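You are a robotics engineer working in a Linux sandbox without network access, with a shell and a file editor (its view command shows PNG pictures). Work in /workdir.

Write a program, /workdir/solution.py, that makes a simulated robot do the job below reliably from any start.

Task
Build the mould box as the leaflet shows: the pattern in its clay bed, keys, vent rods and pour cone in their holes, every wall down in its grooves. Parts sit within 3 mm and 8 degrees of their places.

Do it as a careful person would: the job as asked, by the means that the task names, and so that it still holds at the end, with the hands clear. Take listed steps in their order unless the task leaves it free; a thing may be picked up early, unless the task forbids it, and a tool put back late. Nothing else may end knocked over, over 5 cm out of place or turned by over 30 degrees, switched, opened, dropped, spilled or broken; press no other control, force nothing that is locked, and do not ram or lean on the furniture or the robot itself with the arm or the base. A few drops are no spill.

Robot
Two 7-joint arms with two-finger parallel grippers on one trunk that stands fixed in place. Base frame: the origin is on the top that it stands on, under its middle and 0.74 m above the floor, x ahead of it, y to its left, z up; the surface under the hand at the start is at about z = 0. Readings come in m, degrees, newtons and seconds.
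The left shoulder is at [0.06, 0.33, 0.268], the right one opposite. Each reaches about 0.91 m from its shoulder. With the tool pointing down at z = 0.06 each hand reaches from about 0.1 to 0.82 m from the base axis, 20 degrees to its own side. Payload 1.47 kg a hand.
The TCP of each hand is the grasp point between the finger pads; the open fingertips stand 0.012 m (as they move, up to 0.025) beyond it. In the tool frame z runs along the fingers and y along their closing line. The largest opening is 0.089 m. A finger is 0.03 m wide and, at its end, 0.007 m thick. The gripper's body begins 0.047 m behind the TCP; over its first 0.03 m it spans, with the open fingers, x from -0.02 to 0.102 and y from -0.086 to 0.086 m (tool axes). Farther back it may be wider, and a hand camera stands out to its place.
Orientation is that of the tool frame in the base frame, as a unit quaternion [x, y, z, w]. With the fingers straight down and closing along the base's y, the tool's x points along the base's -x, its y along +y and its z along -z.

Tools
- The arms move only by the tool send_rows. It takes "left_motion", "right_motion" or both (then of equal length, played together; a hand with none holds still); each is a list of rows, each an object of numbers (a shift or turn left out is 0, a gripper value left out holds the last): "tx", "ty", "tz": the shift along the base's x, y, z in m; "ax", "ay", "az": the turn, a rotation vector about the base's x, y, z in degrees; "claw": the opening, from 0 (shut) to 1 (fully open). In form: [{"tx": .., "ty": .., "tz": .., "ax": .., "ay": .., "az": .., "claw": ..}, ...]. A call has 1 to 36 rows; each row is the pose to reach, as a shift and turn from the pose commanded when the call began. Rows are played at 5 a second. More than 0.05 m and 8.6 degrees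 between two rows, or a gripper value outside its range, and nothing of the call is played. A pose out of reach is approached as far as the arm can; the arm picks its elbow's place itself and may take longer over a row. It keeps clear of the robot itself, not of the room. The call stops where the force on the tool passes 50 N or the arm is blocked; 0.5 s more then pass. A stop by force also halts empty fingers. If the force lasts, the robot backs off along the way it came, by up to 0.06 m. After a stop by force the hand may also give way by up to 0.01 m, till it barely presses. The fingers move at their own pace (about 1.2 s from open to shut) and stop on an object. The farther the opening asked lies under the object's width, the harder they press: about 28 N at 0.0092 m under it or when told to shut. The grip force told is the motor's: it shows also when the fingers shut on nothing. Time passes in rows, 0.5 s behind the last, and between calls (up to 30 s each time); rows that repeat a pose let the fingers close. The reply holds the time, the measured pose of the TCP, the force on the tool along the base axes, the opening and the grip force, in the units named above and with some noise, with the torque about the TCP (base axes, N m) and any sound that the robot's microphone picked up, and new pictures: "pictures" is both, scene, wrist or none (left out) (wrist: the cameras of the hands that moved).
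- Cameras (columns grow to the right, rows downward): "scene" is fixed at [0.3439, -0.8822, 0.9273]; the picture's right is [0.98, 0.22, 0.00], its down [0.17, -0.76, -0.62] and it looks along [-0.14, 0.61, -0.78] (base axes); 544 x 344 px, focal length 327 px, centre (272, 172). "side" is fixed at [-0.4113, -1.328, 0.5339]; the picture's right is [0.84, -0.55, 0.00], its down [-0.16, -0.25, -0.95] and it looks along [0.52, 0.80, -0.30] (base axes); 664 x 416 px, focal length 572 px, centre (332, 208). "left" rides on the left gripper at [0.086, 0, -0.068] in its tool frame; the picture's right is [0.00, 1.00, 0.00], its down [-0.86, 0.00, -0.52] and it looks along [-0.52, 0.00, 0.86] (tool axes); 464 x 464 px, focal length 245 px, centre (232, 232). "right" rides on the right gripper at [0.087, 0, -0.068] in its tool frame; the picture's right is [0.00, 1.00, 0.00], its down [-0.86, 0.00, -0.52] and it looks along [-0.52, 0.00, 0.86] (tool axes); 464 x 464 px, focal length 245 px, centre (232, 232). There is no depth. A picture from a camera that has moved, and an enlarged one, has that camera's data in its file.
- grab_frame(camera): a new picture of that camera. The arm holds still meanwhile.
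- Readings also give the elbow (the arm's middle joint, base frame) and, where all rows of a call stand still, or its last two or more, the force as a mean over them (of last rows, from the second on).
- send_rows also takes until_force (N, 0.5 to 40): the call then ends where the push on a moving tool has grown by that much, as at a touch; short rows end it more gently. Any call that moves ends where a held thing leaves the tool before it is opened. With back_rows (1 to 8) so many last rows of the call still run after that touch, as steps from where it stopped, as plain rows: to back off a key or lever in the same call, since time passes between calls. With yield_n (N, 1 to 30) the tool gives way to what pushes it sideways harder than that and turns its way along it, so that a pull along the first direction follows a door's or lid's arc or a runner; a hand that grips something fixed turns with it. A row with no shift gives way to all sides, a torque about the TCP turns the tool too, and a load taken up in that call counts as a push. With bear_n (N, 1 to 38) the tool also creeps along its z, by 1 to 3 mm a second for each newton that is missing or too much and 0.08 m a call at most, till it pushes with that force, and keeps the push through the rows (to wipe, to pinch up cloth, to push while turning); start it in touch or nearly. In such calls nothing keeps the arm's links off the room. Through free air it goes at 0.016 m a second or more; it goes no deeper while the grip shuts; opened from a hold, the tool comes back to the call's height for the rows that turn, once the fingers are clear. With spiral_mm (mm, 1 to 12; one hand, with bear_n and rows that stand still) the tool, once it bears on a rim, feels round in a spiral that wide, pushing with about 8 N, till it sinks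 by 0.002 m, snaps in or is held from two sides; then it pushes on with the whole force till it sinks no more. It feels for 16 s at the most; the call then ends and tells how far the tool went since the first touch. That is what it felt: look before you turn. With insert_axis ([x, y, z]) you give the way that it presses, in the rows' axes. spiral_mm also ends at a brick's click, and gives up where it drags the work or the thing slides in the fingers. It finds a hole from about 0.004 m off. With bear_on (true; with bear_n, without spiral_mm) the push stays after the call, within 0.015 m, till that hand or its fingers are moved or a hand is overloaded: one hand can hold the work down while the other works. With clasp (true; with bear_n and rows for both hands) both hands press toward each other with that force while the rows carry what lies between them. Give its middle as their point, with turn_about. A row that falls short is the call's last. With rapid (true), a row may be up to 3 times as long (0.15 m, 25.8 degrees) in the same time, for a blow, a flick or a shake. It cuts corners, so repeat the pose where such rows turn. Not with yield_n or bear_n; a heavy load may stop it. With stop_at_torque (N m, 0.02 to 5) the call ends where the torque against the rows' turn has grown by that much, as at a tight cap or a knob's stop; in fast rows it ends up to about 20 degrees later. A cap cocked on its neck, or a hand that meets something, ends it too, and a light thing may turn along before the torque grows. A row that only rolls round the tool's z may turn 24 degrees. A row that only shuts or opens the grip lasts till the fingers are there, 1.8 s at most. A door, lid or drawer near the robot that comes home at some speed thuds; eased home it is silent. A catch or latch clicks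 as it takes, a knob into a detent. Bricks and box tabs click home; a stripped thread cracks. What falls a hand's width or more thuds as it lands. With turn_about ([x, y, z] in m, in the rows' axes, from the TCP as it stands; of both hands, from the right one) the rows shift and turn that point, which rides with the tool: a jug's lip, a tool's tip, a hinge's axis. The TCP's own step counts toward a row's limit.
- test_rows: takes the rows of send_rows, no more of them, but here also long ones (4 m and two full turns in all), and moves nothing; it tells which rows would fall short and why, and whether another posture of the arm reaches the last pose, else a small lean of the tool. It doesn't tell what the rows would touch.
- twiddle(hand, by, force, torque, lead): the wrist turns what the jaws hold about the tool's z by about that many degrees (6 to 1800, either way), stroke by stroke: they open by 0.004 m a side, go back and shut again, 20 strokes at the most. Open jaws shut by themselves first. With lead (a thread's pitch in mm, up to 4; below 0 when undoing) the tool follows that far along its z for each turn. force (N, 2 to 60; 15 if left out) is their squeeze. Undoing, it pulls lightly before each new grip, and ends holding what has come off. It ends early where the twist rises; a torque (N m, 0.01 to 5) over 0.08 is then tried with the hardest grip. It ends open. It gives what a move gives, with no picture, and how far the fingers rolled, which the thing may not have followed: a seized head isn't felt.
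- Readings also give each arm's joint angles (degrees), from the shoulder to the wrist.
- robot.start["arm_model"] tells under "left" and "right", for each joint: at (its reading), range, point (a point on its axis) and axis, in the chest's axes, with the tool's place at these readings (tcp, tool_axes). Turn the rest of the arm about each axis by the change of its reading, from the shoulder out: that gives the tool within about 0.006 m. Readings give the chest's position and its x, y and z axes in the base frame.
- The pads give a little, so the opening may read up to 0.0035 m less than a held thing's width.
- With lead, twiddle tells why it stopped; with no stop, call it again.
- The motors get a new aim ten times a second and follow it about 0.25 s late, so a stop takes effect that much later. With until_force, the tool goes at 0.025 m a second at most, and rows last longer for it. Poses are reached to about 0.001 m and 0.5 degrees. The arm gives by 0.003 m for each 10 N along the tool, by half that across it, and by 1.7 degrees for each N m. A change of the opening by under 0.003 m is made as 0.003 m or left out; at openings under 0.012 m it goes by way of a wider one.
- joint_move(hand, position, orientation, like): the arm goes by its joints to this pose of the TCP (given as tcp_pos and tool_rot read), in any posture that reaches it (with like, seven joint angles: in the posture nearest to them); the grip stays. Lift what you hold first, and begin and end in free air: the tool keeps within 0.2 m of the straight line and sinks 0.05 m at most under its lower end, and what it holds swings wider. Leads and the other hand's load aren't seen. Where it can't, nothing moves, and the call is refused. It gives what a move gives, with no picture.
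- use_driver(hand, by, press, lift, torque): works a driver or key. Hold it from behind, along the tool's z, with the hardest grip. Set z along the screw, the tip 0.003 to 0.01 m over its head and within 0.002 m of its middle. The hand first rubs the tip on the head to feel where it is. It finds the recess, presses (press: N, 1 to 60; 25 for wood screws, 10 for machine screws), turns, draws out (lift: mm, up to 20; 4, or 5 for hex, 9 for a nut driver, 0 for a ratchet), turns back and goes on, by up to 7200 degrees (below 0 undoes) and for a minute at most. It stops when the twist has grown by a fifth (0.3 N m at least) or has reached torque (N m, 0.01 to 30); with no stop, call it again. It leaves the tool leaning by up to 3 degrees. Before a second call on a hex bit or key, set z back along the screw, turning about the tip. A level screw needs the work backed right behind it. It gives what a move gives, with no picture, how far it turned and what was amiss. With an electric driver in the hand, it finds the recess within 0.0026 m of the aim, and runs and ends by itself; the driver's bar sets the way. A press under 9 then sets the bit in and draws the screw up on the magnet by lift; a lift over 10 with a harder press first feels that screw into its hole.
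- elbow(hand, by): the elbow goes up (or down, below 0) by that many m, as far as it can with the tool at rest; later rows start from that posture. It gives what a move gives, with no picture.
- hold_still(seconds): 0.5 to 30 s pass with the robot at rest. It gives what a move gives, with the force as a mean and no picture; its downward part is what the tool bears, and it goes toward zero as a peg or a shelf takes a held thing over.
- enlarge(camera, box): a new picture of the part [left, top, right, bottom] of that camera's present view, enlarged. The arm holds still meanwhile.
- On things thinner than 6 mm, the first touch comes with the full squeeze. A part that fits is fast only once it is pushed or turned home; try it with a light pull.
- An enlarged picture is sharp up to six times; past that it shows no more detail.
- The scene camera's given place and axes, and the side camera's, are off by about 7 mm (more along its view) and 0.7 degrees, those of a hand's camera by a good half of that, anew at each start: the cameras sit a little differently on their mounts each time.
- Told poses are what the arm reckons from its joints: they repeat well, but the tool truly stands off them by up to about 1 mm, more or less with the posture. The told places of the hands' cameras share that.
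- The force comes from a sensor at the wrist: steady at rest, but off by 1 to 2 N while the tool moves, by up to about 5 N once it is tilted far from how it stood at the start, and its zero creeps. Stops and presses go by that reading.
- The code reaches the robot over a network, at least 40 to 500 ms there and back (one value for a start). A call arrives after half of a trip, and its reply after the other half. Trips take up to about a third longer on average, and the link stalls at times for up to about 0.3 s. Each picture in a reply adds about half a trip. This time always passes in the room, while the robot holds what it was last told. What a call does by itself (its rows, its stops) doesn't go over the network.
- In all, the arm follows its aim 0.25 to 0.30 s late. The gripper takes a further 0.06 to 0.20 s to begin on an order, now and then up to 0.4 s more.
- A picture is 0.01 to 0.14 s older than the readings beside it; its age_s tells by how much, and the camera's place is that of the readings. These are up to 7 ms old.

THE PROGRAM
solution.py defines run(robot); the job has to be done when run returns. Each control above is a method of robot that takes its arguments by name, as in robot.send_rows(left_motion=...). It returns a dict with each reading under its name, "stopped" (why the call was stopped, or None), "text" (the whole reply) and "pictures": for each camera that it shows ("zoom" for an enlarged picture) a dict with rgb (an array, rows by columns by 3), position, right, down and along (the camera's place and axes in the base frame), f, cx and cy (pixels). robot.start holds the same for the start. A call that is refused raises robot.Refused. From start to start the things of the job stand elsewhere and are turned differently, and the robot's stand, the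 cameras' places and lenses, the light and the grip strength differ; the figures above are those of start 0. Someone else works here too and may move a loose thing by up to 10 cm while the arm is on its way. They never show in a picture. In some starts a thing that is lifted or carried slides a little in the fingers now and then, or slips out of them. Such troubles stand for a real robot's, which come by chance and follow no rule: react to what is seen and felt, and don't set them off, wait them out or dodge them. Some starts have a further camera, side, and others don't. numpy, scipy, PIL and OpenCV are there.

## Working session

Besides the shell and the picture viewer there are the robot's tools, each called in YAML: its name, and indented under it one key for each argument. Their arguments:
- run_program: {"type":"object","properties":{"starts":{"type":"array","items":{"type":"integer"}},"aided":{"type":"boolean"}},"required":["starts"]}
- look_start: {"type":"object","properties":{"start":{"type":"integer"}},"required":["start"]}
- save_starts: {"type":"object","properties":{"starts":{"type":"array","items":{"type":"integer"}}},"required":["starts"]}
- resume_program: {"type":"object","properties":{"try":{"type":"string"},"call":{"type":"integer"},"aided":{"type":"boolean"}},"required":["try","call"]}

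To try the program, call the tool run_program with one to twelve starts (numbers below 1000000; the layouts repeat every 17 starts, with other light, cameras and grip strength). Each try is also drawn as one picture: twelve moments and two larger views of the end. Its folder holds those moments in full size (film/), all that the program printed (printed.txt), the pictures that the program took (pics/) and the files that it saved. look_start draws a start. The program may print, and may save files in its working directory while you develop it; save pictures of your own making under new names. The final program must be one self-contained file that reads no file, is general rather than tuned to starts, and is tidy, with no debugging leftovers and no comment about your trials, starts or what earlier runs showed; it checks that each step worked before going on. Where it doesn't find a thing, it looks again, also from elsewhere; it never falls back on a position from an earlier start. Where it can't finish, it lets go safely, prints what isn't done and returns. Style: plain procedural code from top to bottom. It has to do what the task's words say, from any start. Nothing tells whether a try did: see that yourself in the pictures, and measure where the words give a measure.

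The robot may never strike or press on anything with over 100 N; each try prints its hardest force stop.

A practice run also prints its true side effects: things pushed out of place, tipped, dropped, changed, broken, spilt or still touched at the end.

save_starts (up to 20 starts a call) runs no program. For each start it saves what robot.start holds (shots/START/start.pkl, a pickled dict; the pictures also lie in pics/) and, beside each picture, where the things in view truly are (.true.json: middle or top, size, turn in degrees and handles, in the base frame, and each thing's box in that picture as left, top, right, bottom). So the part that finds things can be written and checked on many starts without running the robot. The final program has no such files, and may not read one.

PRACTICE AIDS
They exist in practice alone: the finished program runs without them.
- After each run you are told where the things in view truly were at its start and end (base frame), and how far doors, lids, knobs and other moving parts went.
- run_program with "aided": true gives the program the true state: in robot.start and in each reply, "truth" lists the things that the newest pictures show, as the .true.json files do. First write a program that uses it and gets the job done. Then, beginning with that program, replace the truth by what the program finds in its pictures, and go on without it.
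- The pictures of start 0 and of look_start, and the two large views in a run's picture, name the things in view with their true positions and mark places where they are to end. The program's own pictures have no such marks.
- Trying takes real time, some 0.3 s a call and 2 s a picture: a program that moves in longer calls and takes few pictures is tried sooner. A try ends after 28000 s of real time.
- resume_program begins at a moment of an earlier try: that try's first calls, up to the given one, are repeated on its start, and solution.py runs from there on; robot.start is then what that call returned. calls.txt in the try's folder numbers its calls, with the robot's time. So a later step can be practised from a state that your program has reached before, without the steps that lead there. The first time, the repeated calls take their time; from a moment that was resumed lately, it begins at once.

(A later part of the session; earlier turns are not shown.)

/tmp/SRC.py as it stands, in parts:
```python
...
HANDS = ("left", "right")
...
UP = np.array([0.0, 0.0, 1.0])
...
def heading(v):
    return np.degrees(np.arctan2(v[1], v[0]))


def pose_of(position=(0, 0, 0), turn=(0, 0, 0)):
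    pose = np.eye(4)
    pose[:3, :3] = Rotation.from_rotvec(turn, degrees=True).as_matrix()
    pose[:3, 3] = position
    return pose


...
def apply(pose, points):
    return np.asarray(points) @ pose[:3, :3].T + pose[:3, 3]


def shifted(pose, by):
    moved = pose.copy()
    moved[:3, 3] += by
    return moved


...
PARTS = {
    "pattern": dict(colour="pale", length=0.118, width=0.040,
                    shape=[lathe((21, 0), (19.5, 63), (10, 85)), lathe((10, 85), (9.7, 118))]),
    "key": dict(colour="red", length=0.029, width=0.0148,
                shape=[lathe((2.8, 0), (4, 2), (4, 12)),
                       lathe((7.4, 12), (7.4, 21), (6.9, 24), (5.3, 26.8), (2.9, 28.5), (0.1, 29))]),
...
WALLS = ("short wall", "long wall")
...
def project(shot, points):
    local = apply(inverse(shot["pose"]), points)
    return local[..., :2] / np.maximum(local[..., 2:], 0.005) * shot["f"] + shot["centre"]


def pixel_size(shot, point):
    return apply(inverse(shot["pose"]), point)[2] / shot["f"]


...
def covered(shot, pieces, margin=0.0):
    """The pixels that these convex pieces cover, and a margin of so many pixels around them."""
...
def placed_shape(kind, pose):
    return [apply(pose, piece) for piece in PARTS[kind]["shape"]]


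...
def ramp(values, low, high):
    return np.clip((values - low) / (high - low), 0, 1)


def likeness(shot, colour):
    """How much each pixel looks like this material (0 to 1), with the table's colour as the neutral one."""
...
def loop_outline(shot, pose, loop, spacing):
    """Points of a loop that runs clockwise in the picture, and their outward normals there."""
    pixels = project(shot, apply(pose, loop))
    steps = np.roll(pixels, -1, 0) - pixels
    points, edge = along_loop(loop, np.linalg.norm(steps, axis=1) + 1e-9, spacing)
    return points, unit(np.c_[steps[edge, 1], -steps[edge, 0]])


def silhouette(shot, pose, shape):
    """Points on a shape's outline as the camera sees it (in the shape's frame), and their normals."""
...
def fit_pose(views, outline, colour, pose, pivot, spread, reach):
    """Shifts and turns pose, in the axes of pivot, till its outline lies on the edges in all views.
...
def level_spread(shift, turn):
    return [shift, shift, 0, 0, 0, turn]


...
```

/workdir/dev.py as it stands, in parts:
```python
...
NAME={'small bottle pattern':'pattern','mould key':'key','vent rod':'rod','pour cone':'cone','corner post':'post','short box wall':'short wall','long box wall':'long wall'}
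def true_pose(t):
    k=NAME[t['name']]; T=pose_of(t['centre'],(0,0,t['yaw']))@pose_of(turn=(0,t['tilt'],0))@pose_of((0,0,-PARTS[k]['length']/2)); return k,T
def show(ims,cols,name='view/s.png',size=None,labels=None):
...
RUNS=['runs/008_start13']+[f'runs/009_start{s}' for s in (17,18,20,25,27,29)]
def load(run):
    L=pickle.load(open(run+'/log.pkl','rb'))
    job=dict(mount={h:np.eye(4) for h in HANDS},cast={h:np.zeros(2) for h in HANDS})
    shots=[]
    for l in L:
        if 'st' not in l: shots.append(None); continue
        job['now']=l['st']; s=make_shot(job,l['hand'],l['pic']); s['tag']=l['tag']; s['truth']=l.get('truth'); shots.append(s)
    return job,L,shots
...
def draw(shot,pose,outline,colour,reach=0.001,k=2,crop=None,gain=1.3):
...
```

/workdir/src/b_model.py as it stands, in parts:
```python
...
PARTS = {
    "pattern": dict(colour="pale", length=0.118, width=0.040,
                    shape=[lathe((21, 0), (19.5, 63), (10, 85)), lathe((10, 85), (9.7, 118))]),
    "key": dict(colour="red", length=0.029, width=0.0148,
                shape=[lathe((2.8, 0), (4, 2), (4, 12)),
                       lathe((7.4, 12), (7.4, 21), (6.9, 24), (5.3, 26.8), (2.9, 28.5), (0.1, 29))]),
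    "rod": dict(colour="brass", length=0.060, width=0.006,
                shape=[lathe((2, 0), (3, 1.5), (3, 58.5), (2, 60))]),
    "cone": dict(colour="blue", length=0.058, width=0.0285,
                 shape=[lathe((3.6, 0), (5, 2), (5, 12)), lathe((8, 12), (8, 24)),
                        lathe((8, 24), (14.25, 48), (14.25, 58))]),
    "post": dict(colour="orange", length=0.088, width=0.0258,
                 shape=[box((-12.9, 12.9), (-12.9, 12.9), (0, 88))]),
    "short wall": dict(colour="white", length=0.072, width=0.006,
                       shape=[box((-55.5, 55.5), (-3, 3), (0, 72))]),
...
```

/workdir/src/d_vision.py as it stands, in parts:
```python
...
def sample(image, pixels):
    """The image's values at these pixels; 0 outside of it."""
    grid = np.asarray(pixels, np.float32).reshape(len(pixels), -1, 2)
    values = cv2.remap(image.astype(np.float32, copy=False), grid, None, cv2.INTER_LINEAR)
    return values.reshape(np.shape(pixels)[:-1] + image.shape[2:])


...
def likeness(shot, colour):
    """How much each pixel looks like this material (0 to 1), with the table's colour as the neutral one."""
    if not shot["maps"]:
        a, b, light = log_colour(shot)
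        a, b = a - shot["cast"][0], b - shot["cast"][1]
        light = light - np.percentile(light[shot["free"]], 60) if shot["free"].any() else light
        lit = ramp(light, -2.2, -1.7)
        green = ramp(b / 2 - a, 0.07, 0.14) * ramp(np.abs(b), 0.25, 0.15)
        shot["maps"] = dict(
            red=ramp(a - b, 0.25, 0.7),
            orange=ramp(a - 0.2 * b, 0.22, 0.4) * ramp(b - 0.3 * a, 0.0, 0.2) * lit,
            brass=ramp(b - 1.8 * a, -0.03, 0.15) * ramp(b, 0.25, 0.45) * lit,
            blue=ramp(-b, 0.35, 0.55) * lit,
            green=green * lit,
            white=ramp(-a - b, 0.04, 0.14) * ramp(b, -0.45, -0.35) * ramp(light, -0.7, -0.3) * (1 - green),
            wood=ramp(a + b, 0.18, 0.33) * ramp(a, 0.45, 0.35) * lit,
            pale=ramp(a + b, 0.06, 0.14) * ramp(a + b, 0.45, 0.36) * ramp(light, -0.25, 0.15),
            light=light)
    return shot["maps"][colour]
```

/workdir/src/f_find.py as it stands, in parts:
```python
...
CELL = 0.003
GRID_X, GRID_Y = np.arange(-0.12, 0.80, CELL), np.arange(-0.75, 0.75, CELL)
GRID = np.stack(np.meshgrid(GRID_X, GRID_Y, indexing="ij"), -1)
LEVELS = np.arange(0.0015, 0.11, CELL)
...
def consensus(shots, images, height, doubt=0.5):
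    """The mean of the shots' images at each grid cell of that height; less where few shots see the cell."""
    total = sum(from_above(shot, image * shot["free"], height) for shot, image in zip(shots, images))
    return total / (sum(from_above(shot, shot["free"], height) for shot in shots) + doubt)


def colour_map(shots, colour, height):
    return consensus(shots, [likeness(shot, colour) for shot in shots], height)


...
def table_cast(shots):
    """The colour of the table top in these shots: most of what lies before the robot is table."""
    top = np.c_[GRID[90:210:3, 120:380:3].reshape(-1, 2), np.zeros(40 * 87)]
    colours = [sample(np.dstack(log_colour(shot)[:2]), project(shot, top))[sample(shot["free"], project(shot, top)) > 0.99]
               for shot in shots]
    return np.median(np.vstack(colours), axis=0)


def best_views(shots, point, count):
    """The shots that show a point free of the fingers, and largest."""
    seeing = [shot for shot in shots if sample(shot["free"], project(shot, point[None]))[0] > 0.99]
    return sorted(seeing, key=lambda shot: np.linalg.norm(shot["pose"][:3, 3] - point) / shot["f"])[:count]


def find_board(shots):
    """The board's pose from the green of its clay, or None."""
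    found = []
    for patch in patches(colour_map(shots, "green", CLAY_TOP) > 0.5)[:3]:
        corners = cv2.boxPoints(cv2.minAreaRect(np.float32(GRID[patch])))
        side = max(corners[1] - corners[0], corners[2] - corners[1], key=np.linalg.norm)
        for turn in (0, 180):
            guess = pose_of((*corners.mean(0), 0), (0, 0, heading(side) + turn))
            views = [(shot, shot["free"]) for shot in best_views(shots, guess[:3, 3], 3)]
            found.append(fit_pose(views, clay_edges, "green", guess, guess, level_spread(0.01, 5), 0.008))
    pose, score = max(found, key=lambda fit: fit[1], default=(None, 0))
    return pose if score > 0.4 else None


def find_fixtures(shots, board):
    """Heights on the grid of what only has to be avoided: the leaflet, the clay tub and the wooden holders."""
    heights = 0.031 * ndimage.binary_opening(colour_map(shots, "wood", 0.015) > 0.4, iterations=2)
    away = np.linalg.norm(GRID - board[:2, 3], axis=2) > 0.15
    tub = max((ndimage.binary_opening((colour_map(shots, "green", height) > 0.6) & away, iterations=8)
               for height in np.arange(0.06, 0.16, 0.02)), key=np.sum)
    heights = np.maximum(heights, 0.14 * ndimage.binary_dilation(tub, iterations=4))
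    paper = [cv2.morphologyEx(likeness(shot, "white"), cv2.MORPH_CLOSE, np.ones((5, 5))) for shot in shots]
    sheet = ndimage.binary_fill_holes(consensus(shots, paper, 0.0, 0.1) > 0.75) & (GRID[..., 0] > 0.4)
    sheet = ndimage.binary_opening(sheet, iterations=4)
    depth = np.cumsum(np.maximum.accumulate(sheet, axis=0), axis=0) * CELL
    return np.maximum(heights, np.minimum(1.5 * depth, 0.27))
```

View /workdir/view/s.png

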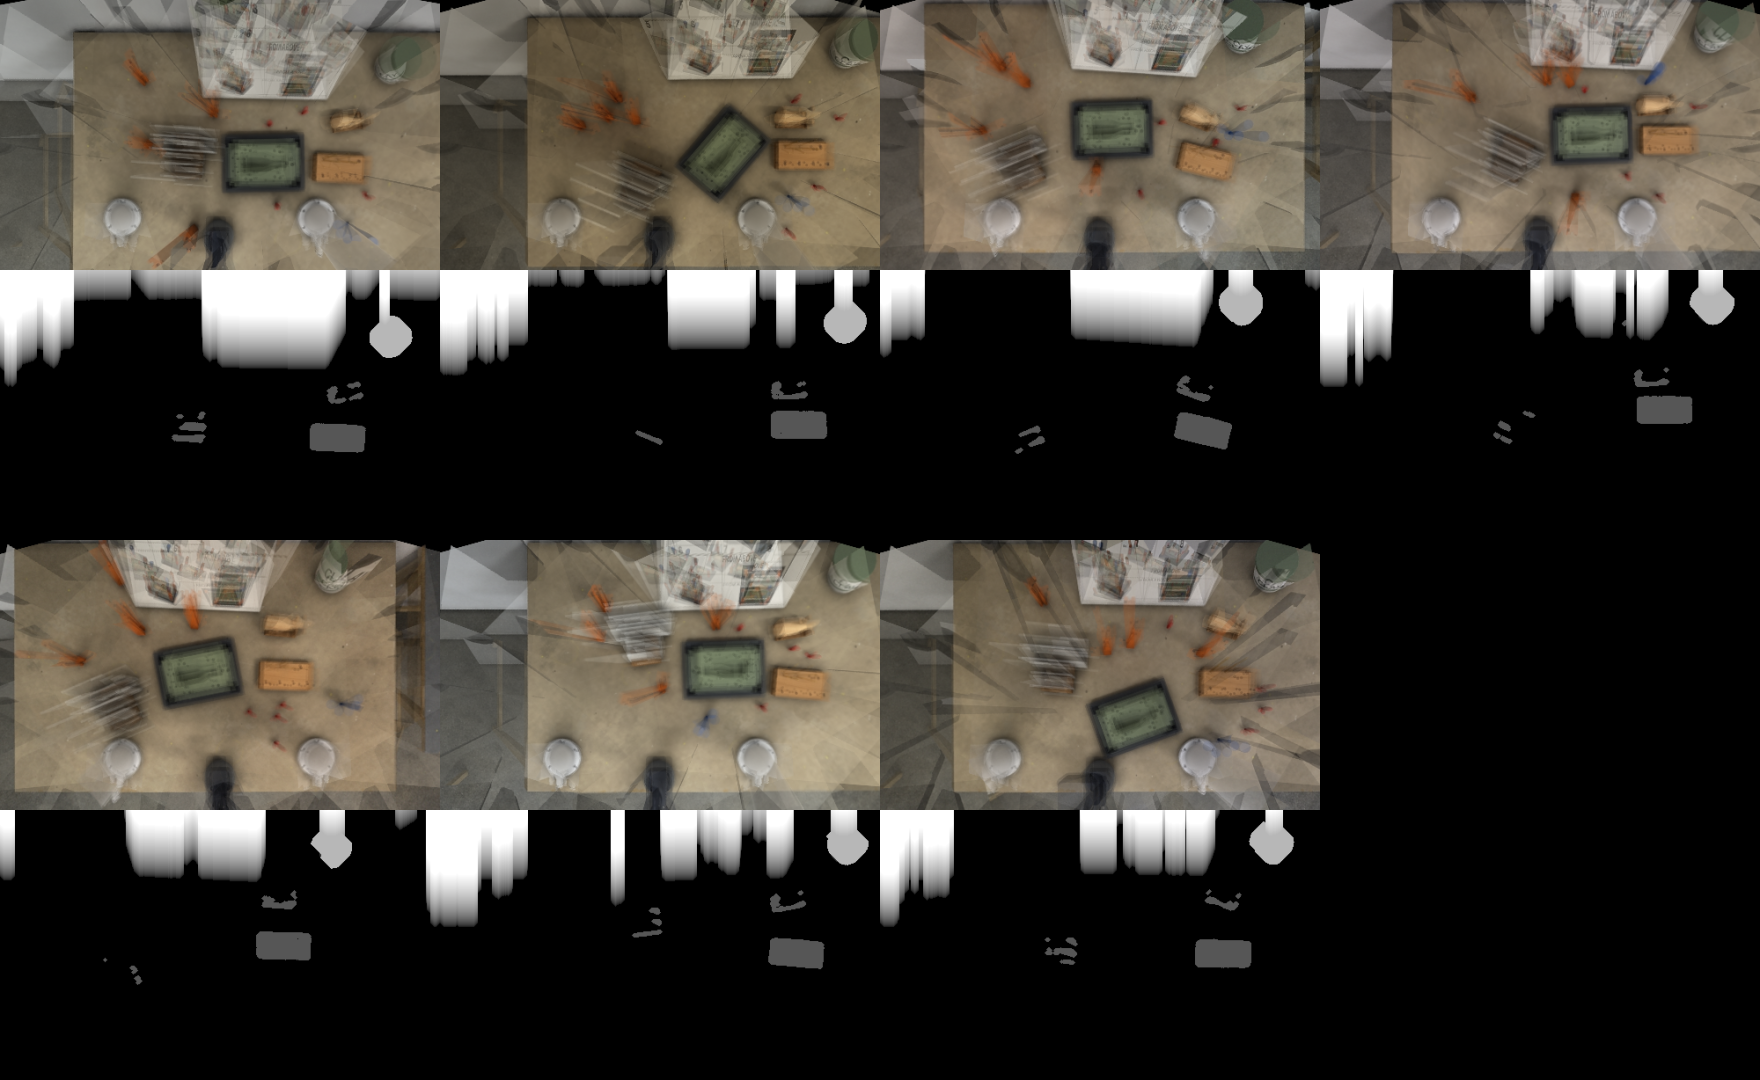

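```bash
cd /workdir; python3 - <<'EOF'
s=open('src/f_find.py').read()
s=s[:s.index('def find_fixtures')]+'''def best_strip(image, strips, headings):
    """Where on the grid a set of strips (x range, y range, weight) sums the image highest: score and pose."""
    reach = int(np.ceil(max(np.hypot(np.abs(x).max(), np.abs(y).max()) for x, y, _ in strips) / CELL))
    offsets = np.moveaxis(np.mgrid[-reach:reach + 1, -reach:reach + 1, 0:1][..., 0], 0, -1) * CELL
    best = (-np.inf, None)
    for turn in headings:
        local = apply(pose_of(turn=(0, 0, -turn)), offsets)
        kernel = np.zeros(local.shape[:2], np.float32)
        for x, y, weight in strips:
            inside = np.prod([ramp(np.minimum(local[..., i] - low, high - local[..., i]), -CELL / 2, CELL / 2)
                              for i, (low, high) in enumerate((x, y))], axis=0)
            kernel += weight * inside / inside.sum()
        scores = cv2.filter2D(np.float32(image), -1, kernel, borderType=cv2.BORDER_CONSTANT)
        cell = np.unravel_index(scores.argmax(), scores.shape)
        if scores[cell] > best[0]:
            best = (scores[cell], pose_of((*GRID[cell], 0), (0, 0, turn)))
    return best


def grid_in(pose):
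    """The grid's cells in the axes of a pose on the table."""
    return (GRID - pose[:2, 3]) @ pose[:2, :2]


def find_fixtures(shots, board):
    """Heights on the grid of what only has to be avoided: wooden holders, the clay tub, the leaning leaflet."""
    wood = ndimage.binary_opening(colour_map(shots, "wood", 0.015) > 0.35, iterations=1)
    away = np.linalg.norm(GRID - board[:2, 3], axis=2) > 0.15
    tub = max((ndimage.binary_opening((colour_map(shots, "green", height) > 0.6) & away, iterations=8)
               for height in np.arange(0.06, 0.16, 0.02)), key=np.sum)
    heights = np.maximum(0.021 * wood, 0.14 * ndimage.binary_dilation(tub, iterations=4))
    foot_line = [((0, 0.012), (-0.21, 0.21), 0.7), ((0.012, 0.08), (-0.21, 0.21), 0.3), ((-0.012, 0), (-0.21, 0.21), -1)]
    white = colour_map(shots, "white", 0.0) * (GRID[..., 0] < 0.73)
    score, foot = best_strip(white, foot_line, np.arange(-24, 25, 2))
    if score > 0.3:
        behind, beside = np.moveaxis(grid_in(foot), -1, 0)
        heights = np.maximum(heights, np.minimum(1.5 * (behind + CELL), 0.27) * (np.abs(beside) < 0.23))
    return heights


def part_outline(kind):
    """A function that gives the edges by which such a part is fitted: of a wall, those of its upper face."""
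    def upper_face(shot, pose):
        corners = PARTS[kind]["shape"][0]
        face = corners[np.argsort(corners[:, np.abs(pose[2, :3]).argmax()] * max(pose[2, :3], key=abs))[4:]]
        order = cv2.convexHull(np.float32(project(shot, apply(pose, face))), returnPoints=False).ravel()
        return loop_outline(shot, pose, face[order], max(1.0, 0.0015 / pixel_size(shot, pose[:3, 3])))

    return upper_face if kind in WALLS else lambda shot, pose: silhouette(shot, pose, PARTS[kind]["shape"])


def middle(kind, pose):
    return apply(pose, [0, 0, PARTS[kind]["length"] / 2])


def fit_part(shots, kind, pose, spread, reach):
    views = [(shot, shot["free"]) for shot in shots]
    return fit_pose(views, part_outline(kind), PARTS[kind]["colour"], pose, pose_of(middle(kind, pose)), spread, reach)


def overlap(shots, kind, pose):
    """How well the part's colour fills its silhouette and leaves a rim around it free (0 to 1)."""
    scores = []
    for shot in shots:
        like, shape = likeness(shot, PARTS[kind]["colour"]), placed_shape(kind, pose)
        inside = covered(shot, shape) & shot["free"]
        around = covered(shot, shape, 0.008 / pixel_size(shot, pose[:3, 3])) & shot["free"]
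        if inside.sum() > 8:
            scores.append(like[inside].sum() / (inside.sum() + 0.5 * like[around & ~inside].sum()))
    return float(np.mean(scores)) if scores else 0.0


def pose_along(kind, centre, axis, roll=0.0):
    """The pose of a part with its middle at centre and its z along axis."""
    slope = np.degrees(np.arccos(np.clip(axis[2], -1, 1)))
    return (pose_of(centre, (0, 0, heading(axis))) @ pose_of(turn=(0, slope, 0))
            @ pose_of((0, 0, -PARTS[kind]["length"] / 2), (0, 0, roll)))


def pose_from_cloud(shots, kind, cloud):
    """The pose in which a part explains a cloud of its colour best, standing, lying or leaning; and how well."""
    centre, length = cloud.mean(0), PARTS[kind]["length"]
    shots = best_views(shots, centre, 4)
    axis = np.linalg.eigh(np.cov(cloud.T))[1][:, -1]
    level = np.r_[np.linalg.eigh(np.cov(cloud[:, :2].T))[1][:, -1], 0]
    guesses = [(pose_along(kind, centre, sign * level), [0.005, 0.005, 0.004, 2, 2, 20]) for sign in (1, -1)]
    if 0.15 < abs(axis[2]) < 0.95:
        guesses += [(pose_along(kind, centre, sign * axis), [0.005] * 3 + [10] * 3) for sign in (1, -1)]
    if kind != "pattern":
        foot = 0.006 if kind == "rod" else 0.0
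        upright = np.r_[centre[:2], length / 2 + (foot if cloud[:, 2].min() < 0.035 else cloud[:, 2].min())]
        guesses += [(pose_along(kind, upright, UP, roll), [0.005, 0.005, 0.002, 0, 0, 20 * (kind == "post")])
                    for roll in ((0, 45) if kind == "post" else (0,))]
    fits = [fit_part(shots, kind, pose, spread, 0.006) for pose, spread in guesses]
    return max(((pose, (score + overlap(shots, kind, pose)) / 2 + 0.04 * (pose[2, 2] > 0.999)) for pose, score in fits),
               key=lambda fit: fit[1])


def find_coloured(shots, kind, count, allowed):
    """Poses of up to so many parts of a kind, where the shots agree on its colour in allowed space."""
    part = PARTS[kind]
    volume = np.dstack([colour_map(shots, part["colour"], height) for height in LEVELS]) * allowed
    volume = ndimage.uniform_filter(volume, max(1, int(part["width"] / CELL / 2)) | 1)
    found = []
    for _ in range(count + 3):
        peak = np.unravel_index(volume.argmax(), volume.shape)
        if volume[peak] < 0.2 or sum(score > 0.7 for _, score in found) == count:
            break
        reach = int(part["length"] / CELL)
        window = tuple(slice(max(index - reach, 0), index + reach + 1) for index in peak[:2])
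        near = volume[window]
        labels, _ = ndimage.label(near > 0.7 * volume[peak], np.ones((3, 3, 3)))
        core = labels == labels.ravel()[near.argmax()]
        core = ndimage.binary_dilation(core) if core.sum() < 8 else core
        rows, columns, levels = np.nonzero(core)
        pose, score = pose_from_cloud(shots, kind, np.c_[GRID[window][rows, columns], LEVELS[levels]])
        near[ndimage.distance_transform_edt(~core) * CELL < part["width"] / 2 + 0.004] = 0
        if all(np.linalg.norm(middle(kind, pose) - middle(kind, other)) > part["width"] + 0.003 for other, _ in found):
            found.append((pose, score))
    return [(pose, score) for pose, score in sorted(found, key=lambda fit: -fit[1])[:count] if score > 0.35]


def find_walls(shots, counts, allowed):
    """Poses of the walls that stand in the rack, from the bright lines of their upper edges."""
    images = [likeness(shot, "white") * np.exp(np.minimum(likeness(shot, "light"), 1.0)) for shot in shots]
    bright = consensus(shots, images, 0.078) * allowed[..., -1]
    found = []
    for kind in WALLS[::-1]:
        half = PARTS[kind]["shape"][0][:, 0].max()
        line = [((-half, half), (-0.003, 0.003), 1)]
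        line += [((-half, half), np.sort([sign * 0.005, sign * 0.011]), -0.45) for sign in (1, -1)]
        line += [(np.sort([sign * (half + 0.002), sign * (half + 0.012)]), (-0.003, 0.003), -0.15) for sign in (1, -1)]
        for _ in range(counts[kind]):
            _, pose = best_strip(bright, line, np.arange(0, 180, 2))
            bright = np.where((np.abs(grid_in(pose)) < (half + 0.01, 0.008)).all(2), 0, bright)
            pose = shifted(pose, 0.006 * UP)
            pose, score = fit_part(best_views(shots, middle(kind, pose), 4), kind, pose, level_spread(0.004, 2), 0.004)
            found.append((kind, pose, score))
    return [fit for fit in found if fit[2] > 0.4]
'''
open('src/f_find.py','w').write(s)
EOF
cat >> dev.py <<'EOF'
def compare(kind,pose,truth):
    best=None
    for t in truth:
        if NAME.get(t['name'])==kind:
            k,T=true_pose(t); d=(middle(k,pose)-middle(k,T))*1000
            a=np.degrees(np.arccos(np.clip(pose[:3,2]@T[:3,2],-1,1)))
            y=heading(pose[:3,0])-t['yaw']; y=(y+45)%90-45 if kind=='post' else (y+90)%180-90 if kind in WALLS else 0
            if best is None or np.linalg.norm(d)<best[0]: best=(np.linalg.norm(d),d.round(1).tolist(),round(float(a),1),round(float(y),1))
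    return best[1:] if best else None
EOF
cat > t5.py <<'EOF'
from dev import *
cal=pickle.load(open('cals.pkl','rb')); ims=[]
for run in RUNS:
    job,L,shots=load(run); shots=[s for s in shots if s]; mounts,B=cal[run]; truth=L[0]['start']['truth']
    sv=[s for s in shots if s['tag']!='board']
    for h in HANDS: job['cast'][h][:]=table_cast([s for s in sv if s['hand']==h])
    for s in shots: s['pose']=s['told']@mounts[s['hand']]
    t=time.time(); H=find_fixtures(shots,B); allowed=(H<0.03)[...,None]&(LEVELS>0); out=[]
    for kind,n in (('pattern',1),('key',4),('rod',2),('cone',1),('post',4)):
        f=find_coloured(shots,kind,n,allowed)
        if len(f)<n: print('MISSING',kind)
        out+=[(kind,p,q) for p,q in f]
    t1=time.time(); out+=find_walls(shots,{k:2 for k in WALLS},allowed)
    print(run,len(out),round(t1-t,1),round(time.time()-t1,1),[round(o[2],2) for o in out])
    for k,p,q in out:
        c=compare(k,p,truth)
        if c is None or np.abs(c[0]).max()>2 or c[1]>3 or abs(c[2])>3: print('  ',k,round(q,2),c)
    rgb=np.dstack([consensus(shots,[s['rgb'][...,c] for s in shots],0.0) for c in range(3)])*1.3
    rgb[...,2]+=(H>0)*120
    ims.append(rgb[::-1,::-1])
show(ims,4,size=400)
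EOF
python3 t5.py
```

```text
runs/008_start13 16 11.6 2.8 [np.float64(0.58), np.float64(0.92), np.float64(0.87), np.float64(0.76), np.float64(0.73), np.float64(0.66), np.float64(0.61), np.float64(0.6), np.float64(0.91), np.float64(0.89), np.float64(0.86), np.float64(0.7), 0.99, 0.99, 0.77, 0.75]
   pattern 0.58 ([-2.0, 8.8, 11.0], 83.6, 0.0)
   key 0.87 ([-1.3, 0.1, 2.9], 0.0, 0.0)
   key 0.76 ([0.7, -2.0, -3.2], 0.0, 0.0)
   key 0.73 ([0.8, 2.1, -3.2], 0.0, 0.0)
   rod 0.61 ([-1.4, 2.3, 1.4], 0.0, 0.0)
   post 0.89 ([0.3, -0.1, 0.4], 0.0, 3.2)
   post 0.86 ([3.1, -0.4, -0.9], 0.0, -2.5)
   post 0.7 ([0.1, 0.9, -1.1], 0.0, 6.5)
   long wall 0.99 ([37.5, -2.4, -0.0], 0.0, -0.2)
runs/009_start17 16 9.0 2.7 [np.float64(0.67), np.float64(0.9), np.float64(0.86), np.float64(0.84), np.float64(0.83), np.float64(0.69), np.float64(0.69), np.float64(0.91), np.float64(0.92), np.float64(0.91), np.float64(0.91), np.float64(0.87), 0.98, 1.0, 0.96, 0.99]
   pattern 0.67 ([-0.0, 0.3, 0.2], 83.8, 0.0)
   key 0.86 ([-0.1, 0.7, -2.4], 0.0, 0.0)
   key 0.83 ([-1.0, -0.1, -2.5], 0.0, 0.0)
   long wall 1.0 ([35.0, -13.8, -0.0], 0.0, 0.2)
runs/009_start18 16 8.6 2.6 [np.float64(0.74), np.float64(0.91), np.float64(0.86), np.float64(0.83), np.float64(0.78), np.float64(0.61), np.float64(0.56), np.float64(0.89), np.float64(0.83), np.float64(0.82), np.float64(0.8), np.float64(0.76), 0.87, 0.78, 0.77, 0.78]
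   pattern 0.74 ([0.7, 0.8, -0.2], 83.4, 0.0)
   key 0.83 ([-0.4, 0.0, -0.6], 93.0, 0.0)
   key 0.78 ([0.3, -0.5, -3.3], 0.0, 0.0)
   post 0.83 ([0.4, -1.9, 0.8], 0.0, -3.2)
   post 0.8 ([-1.2, -0.2, -0.2], 0.0, 6.1)
   long wall 0.87 ([-2.2, -1.6, -0.0], 0.0, 0.3)
   long wall 0.78 ([33.2, 12.5, -0.0], 0.0, 0.3)
MISSING pattern
MISSING key
MISSING rod
MISSING cone
MISSING post
runs/009_start20 9 7.9 2.5 [np.float64(0.84), np.float64(0.39), np.float64(0.91), np.float64(0.79), np.float64(0.41), 0.98, 0.97, 0.93, 0.96]
   key 0.39 ([0.1, 27.1, 40.4], 156.7, 0.0)
   post 0.91 ([-0.0, 0.5, -1.4], 0.0, 3.7)
   post 0.79 ([2.9, 2.6, 0.3], 0.0, 5.0)
   post 0.41 ([-24.7, -33.0, 73.2], 0.0, -40.7)
   long wall 0.98 ([35.4, -16.0, -0.0], 0.0, 0.4)
   long wall 0.97 ([2.1, 2.4, -0.0], 0.0, 0.1)
   short wall 0.93 ([2.0, 2.2, -0.0], 0.0, 0.2)
MISSING post
runs/009_start25 9 9.2 2.6 [np.float64(0.62), np.float64(0.87), np.float64(0.86), np.float64(0.85), np.float64(0.81), np.float64(0.58), np.float64(0.55), np.float64(0.92), np.float64(0.39)]
   pattern 0.62 ([0.6, 1.5, -1.2], 102.8, 0.0)
   key 0.81 ([-0.8, -1.1, -1.4], 24.4, 0.0)
   post 0.39 ([4.0, 33.4, -29.4], 90.5, -12.9)
MISSING pattern
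MISSING key
MISSING rod
MISSING cone
runs/009_start27 8 8.3 2.6 [np.float64(0.84), np.float64(0.84), np.float64(0.72), np.float64(0.7), np.float64(0.39), 0.93, 0.85, 0.74]
   post 0.84 ([-0.6, 3.4, -1.5], 0.0, 1.4)
   post 0.7 ([-5.2, 0.7, 3.3], 0.0, -6.7)
   post 0.39 ([-42.1, -22.3, 103.2], 0.0, 28.0)
   long wall 0.93 ([37.8, 5.0, -0.0], 0.0, -0.1)
MISSING pattern
MISSING key
MISSING rod
MISSING cone
MISSING post
runs/009_start29 9 8.5 2.8 [np.float64(0.73), np.float64(0.71), np.float64(0.39), np.float64(0.9), np.float64(0.72), 0.97, 0.96, 0.98, 0.94]
   key 0.71 ([4.1, 0.3, 0.3], 0.0, 0.0)
   key 0.39 ([17.0, -33.1, 87.6], 155.6, 0.0)
   long wall 0.97 ([36.7, -4.3, -0.0], 0.0, -0.4)
```

View /workdir/view/s.png

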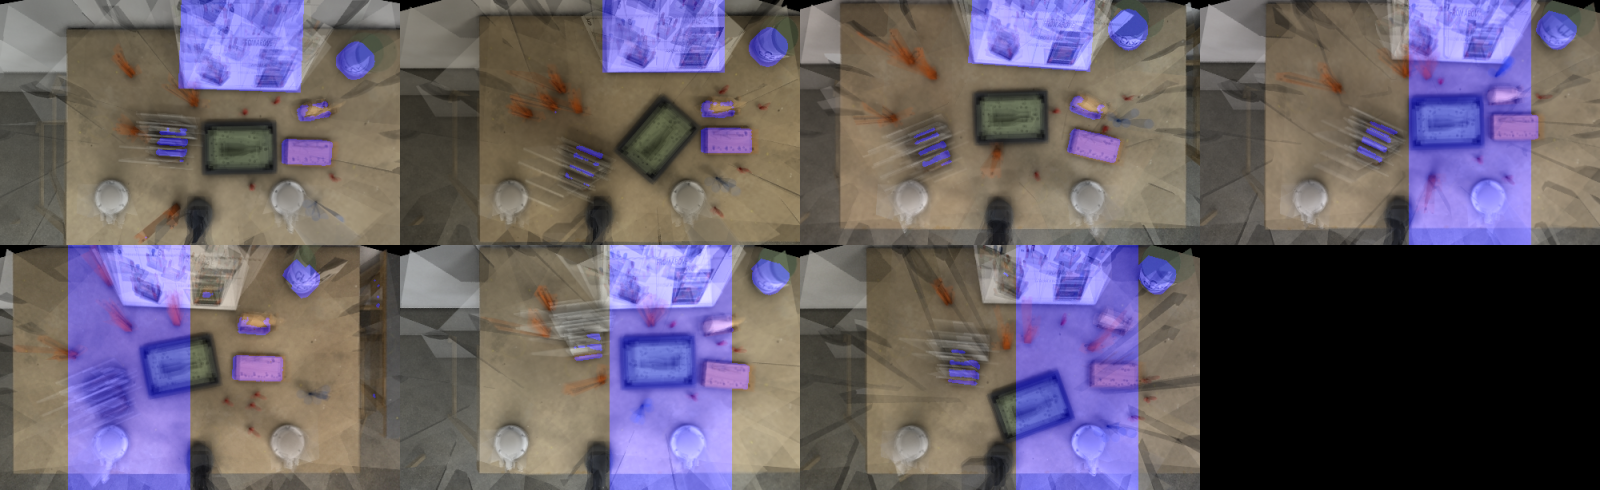

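```bash
cd /workdir; python3 - <<'EOF'
s=open('src/f_find.py').read()
s=s.replace('''white = colour_map(shots, "white", 0.0) * (GRID[..., 0] < 0.73)''','''white = (colour_map(shots, "white", 0.0) - 0.5) * (np.abs(GRID[..., 0] - 0.53) < 0.19)''')
s=s.replace("return float(np.mean(scores)) if scores else 0.0","return float(np.mean(scores)) if scores else 0.0")
open('src/f_find.py','w').write(s)
s=open('t5.py').read()
s=s.replace("[round(o[2],2) for o in out]","[round(float(o[2]),2) for o in out]").replace("np.abs(c[0]).max()>2 or c[1]>3 or abs(c[2])>3","(np.abs(c[0]).max()>3.5 or (c[1]>3 and k!='pattern') or abs(c[2])>7) and not (k=='long wall' and abs(np.linalg.norm(c[0])-38)<3)")
s=s.replace("    ims.append(rgb[::-1,::-1])","""    ims.append(cv2.resize(rgb[::-1,::-1],(400,250)))
    k,p,q=out[0]; v=best_views(shots,middle(k,p),1)[0]; ims.append(cv2.resize(draw(v,p,part_outline(k)(v,p),'pale',k=4,crop=1.4),(400,400))[75:325])""")
open('t5.py','w').write(s)
EOF
python3 t5.py
```

```text
runs/008_start13 16 11.7 3.0 [0.58, 0.92, 0.87, 0.76, 0.73, 0.66, 0.61, 0.6, 0.91, 0.89, 0.86, 0.7, 0.99, 0.99, 0.77, 0.75]
   pattern 0.58 ([-2.0, 8.8, 11.0], 83.6, 0.0)
runs/009_start17 16 9.5 3.0 [0.67, 0.9, 0.86, 0.84, 0.83, 0.69, 0.69, 0.91, 0.92, 0.91, 0.91, 0.87, 0.98, 1.0, 0.96, 0.99]
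runs/009_start18 16 8.7 3.0 [0.74, 0.91, 0.86, 0.83, 0.78, 0.61, 0.56, 0.89, 0.83, 0.82, 0.8, 0.76, 0.87, 0.78, 0.77, 0.78]
   key 0.83 ([-0.4, 0.0, -0.6], 93.0, 0.0)
runs/009_start20 16 15.4 3.2 [0.74, 0.95, 0.84, 0.8, 0.8, 0.69, 0.47, 0.96, 0.89, 0.79, 0.77, 0.63, 0.98, 0.97, 0.93, 0.96]
   post 0.77 ([1.3, 1.8, -1.4], 0.0, 9.1)
runs/009_start25 16 12.9 3.1 [0.62, 0.87, 0.86, 0.85, 0.81, 0.58, 0.55, 0.92, 0.95, 0.91, 0.87, 0.82, 0.98, 0.95, 0.97, 0.99]
   key 0.81 ([-0.8, -1.1, -1.4], 24.4, 0.0)
   post 0.82 ([-2.4, 1.5, 1.1], 0.0, 7.2)
runs/009_start27 15 10.6 3.0 [0.66, 0.89, 0.87, 0.84, 0.79, 0.56, 0.49, 0.95, 0.85, 0.84, 0.72, 0.7, 0.86, 0.91, 0.74]
   key 0.87 ([-1.6, 1.8, 3.0], 5.3, 0.0)
   key 0.79 ([-0.9, 1.2, 0.5], 7.3, 0.0)
   post 0.7 ([-5.2, 0.7, 3.3], 0.0, -6.7)
runs/009_start29 16 8.4 2.9 [0.76, 0.88, 0.81, 0.73, 0.71, 0.56, 0.55, 0.85, 0.9, 0.89, 0.87, 0.72, 0.97, 0.96, 0.98, 0.94]
   pattern 0.76 ([1.4, 6.8, 5.9], 84.0, 0.0)
   key 0.88 ([2.4, 1.4, -1.3], 12.0, 0.0)
   key 0.71 ([4.1, 0.3, 0.3], 0.0, 0.0)
   rod 0.56 ([11.6, -13.2, -4.6], 92.9, 0.0)
```

View /workdir/view/s.png

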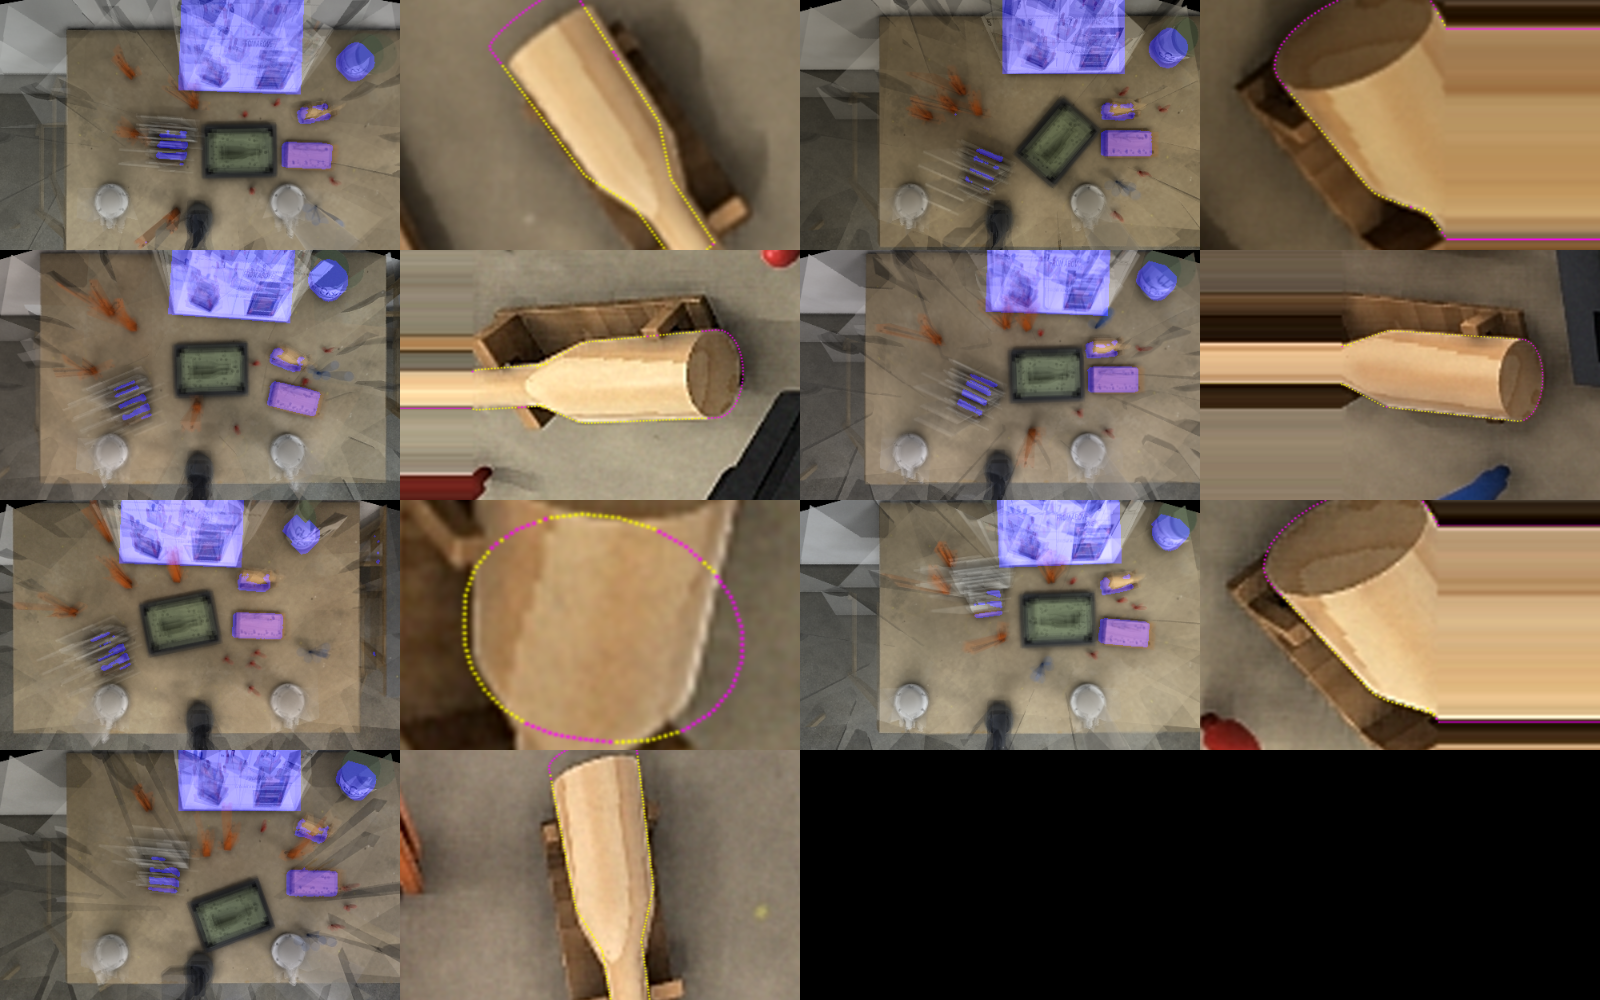

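```bash
cd /workdir; python3 - <<'EOF'
s=open('src/f_find.py').read()
a=s.index('def best_views'); b=s.index('def find_board')
s=s[:a]+'''def best_views(shots, point, count, size=0.03):
    """The shots that show a point and its surroundings free of the fingers, and largest."""
    def worth(shot):
        shown = sample(shot["free"], project(shot, point + size * np.vstack([np.eye(3), -np.eye(3), np.zeros(3)])))
        return shown[-1] * shown.mean() ** 4 * shot["f"] / np.linalg.norm(shot["pose"][:3, 3] - point)

    return [shot for shot in sorted(shots, key=worth, reverse=True)[:count] if worth(shot) > 0]


'''+s[b:]
a=s.index('def pose_along'); b=s.index('def find_coloured')
s=s[:a]+'''def pose_along(kind, centre, axis, roll=0.0):
    """The pose of a part with the centre of its bulk there and its z along axis."""
    slope = np.degrees(np.arccos(np.clip(axis[2], -1, 1)))
    return (pose_of(centre, (0, 0, heading(axis))) @ pose_of(turn=(0, slope, 0))
            @ pose_of((0, 0, -PARTS[kind]["bulk"]), (0, 0, roll)))


def pose_from_cloud(shots, kind, cloud):
    """The pose in which a part explains a cloud of its colour best, standing, lying or leaning; and how well."""
    centre, part = cloud.mean(0), PARTS[kind]
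    shots = best_views(shots, centre, 5, part["length"] / 2)
    axis = np.linalg.eigh(np.cov(cloud.T))[1][:, -1]
    level = np.r_[np.linalg.eigh(np.cov(cloud[:, :2].T))[1][:, -1], 0]
    guesses = [(pose_along(kind, centre, sign * level), [0.008, 0.008, 0.005, 3, 3, 20], 0) for sign in (1, -1)]
    if 0.15 < abs(axis[2]) < 0.95:
        guesses += [(pose_along(kind, centre, sign * axis), [0.005] * 3 + [10] * 3, -0.05) for sign in (1, -1)]
    if kind != "pattern":
        for foot in {0.006 if kind == "rod" else 0.0, max(centre[2] - part["bulk"], 0.0)}:
            spread = [0.005, 0.005, 0.005 * (foot > 0.006), 0, 0, 20 * (kind == "post")]
            guesses += [(pose_along(kind, np.r_[centre[:2], foot + part["bulk"]], UP, roll), spread, 0.05)
                        for roll in ((0, 45) if kind == "post" else (0,)) if foot in (0.0, 0.006) or foot > 0.012]
    fits = []
    for guess, spread, bonus in guesses:
        pose, score = fit_part(shots, kind, guess, spread, max(0.006, part["length"] / 12))
        fits.append((pose, (score + overlap(shots, kind, pose)) / 2 + bonus))
    return max(fits, key=lambda fit: fit[1])


'''+s[b:]
s=s.replace('best_views(shots, guess[:3, 3], 3)','best_views(shots, guess[:3, 3], 3, 0.08)').replace('best_views(shots, middle(kind, pose), 4), kind','best_views(shots, middle(kind, pose), 4, half), kind')
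open('src/f_find.py','w').write(s)
s=open('src/b_model.py').read()
for k,v in (('length=0.118,',0.045),('length=0.029,',0.018),('length=0.060,',0.036),('length=0.058,',0.040),('length=0.088,',0.044),('length=0.072,',0.036)):
    s=s.replace(k,k+f' bulk={v:.3f},')
open('src/b_model.py','w').write(s)
s=open('src/d_vision.py').read()
s=s.replace("ramp(light, -0.25, 0.15),","ramp(light, -1.0, -0.1),")
open('src/d_vision.py','w').write(s)
s=open('t5.py').read()
s=s.replace("    ims.append(cv2.resize(rgb[::-1,::-1],(400,250)))","""    br=consensus(shots,[likeness(shot, "white") * np.exp(np.minimum(likeness(shot, "light"), 1.0)) for shot in shots],0.078)
    w=[p for k,p,q in out if k in WALLS][0]; i,j=np.argmin(abs(GRID_X-w[0,3])),np.argmin(abs(GRID_Y-w[1,3]))
    ims.append(cv2.resize(cv2.getRectSubPix(np.float32(br),(160,100),(float(j),float(i)))[::-1,::-1]/2,(400,250)))""").replace("middle(k,p),1)","middle(k,p),1,.06)")
open('t5.py','w').write(s)
EOF
python3 t5.py
```

```text
runs/008_start13 16 14.2 3.3 [0.79, 0.91, 0.82, 0.77, 0.6, 0.59, 0.47, 0.67, 0.93, 0.91, 0.91, 0.71, 0.99, 0.99, 0.99, 0.94]
   rod 0.59 ([-0.2, 2.9, 14.7], 0.0, 0.0)
   post 0.71 ([0.3, 0.5, 0.0], 0.0, 7.3)
runs/009_start17 16 11.3 2.9 [0.87, 0.89, 0.86, 0.85, 0.84, 0.66, 0.64, 0.91, 0.93, 0.93, 0.91, 0.9, 0.95, 1.0, 1.0, 1.0]
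runs/009_start18 16 10.0 3.0 [0.88, 0.91, 0.86, 0.81, 0.79, 0.57, 0.53, 0.9, 0.84, 0.83, 0.82, 0.79, 0.89, 0.62, 0.77, 0.78]
   key 0.81 ([-0.5, 0.1, -0.6], 92.1, 0.0)
runs/009_start20 16 10.1 2.9 [0.87, 0.94, 0.8, 0.78, 0.73, 0.49, 0.49, 0.96, 0.89, 0.88, 0.83, 0.76, 0.98, 0.87, 0.93, 0.96]
   post 0.83 ([4.1, 1.9, 0.0], 0.0, -1.8)
runs/009_start25 16 9.6 3.0 [0.91, 0.9, 0.89, 0.89, 0.83, 0.57, 0.52, 0.91, 0.9, 0.89, 0.88, 0.82, 0.96, 0.88, 0.86, 0.99]
   post 0.82 ([-2.0, 3.1, 0.0], 0.0, 12.5)
runs/009_start27 15 13.4 2.9 [0.82, 0.86, 0.84, 0.8, 0.79, 0.48, 0.43, 0.91, 0.86, 0.8, 0.79, 0.77, 0.91, 0.85, 0.74]
runs/009_start29 16 10.3 2.9 [0.87, 0.89, 0.82, 0.73, 0.71, 0.55, 0.45, 0.86, 0.92, 0.91, 0.86, 0.69, 0.99, 0.97, 0.99, 0.98]
   pattern 0.87 ([-0.5, -0.2, 4.8], 84.2, 0.0)
   key 0.71 ([4.3, 0.1, -0.5], 0.0, 0.0)
   post 0.69 ([-3.4, 2.3, 0.0], 0.0, 7.9)
```

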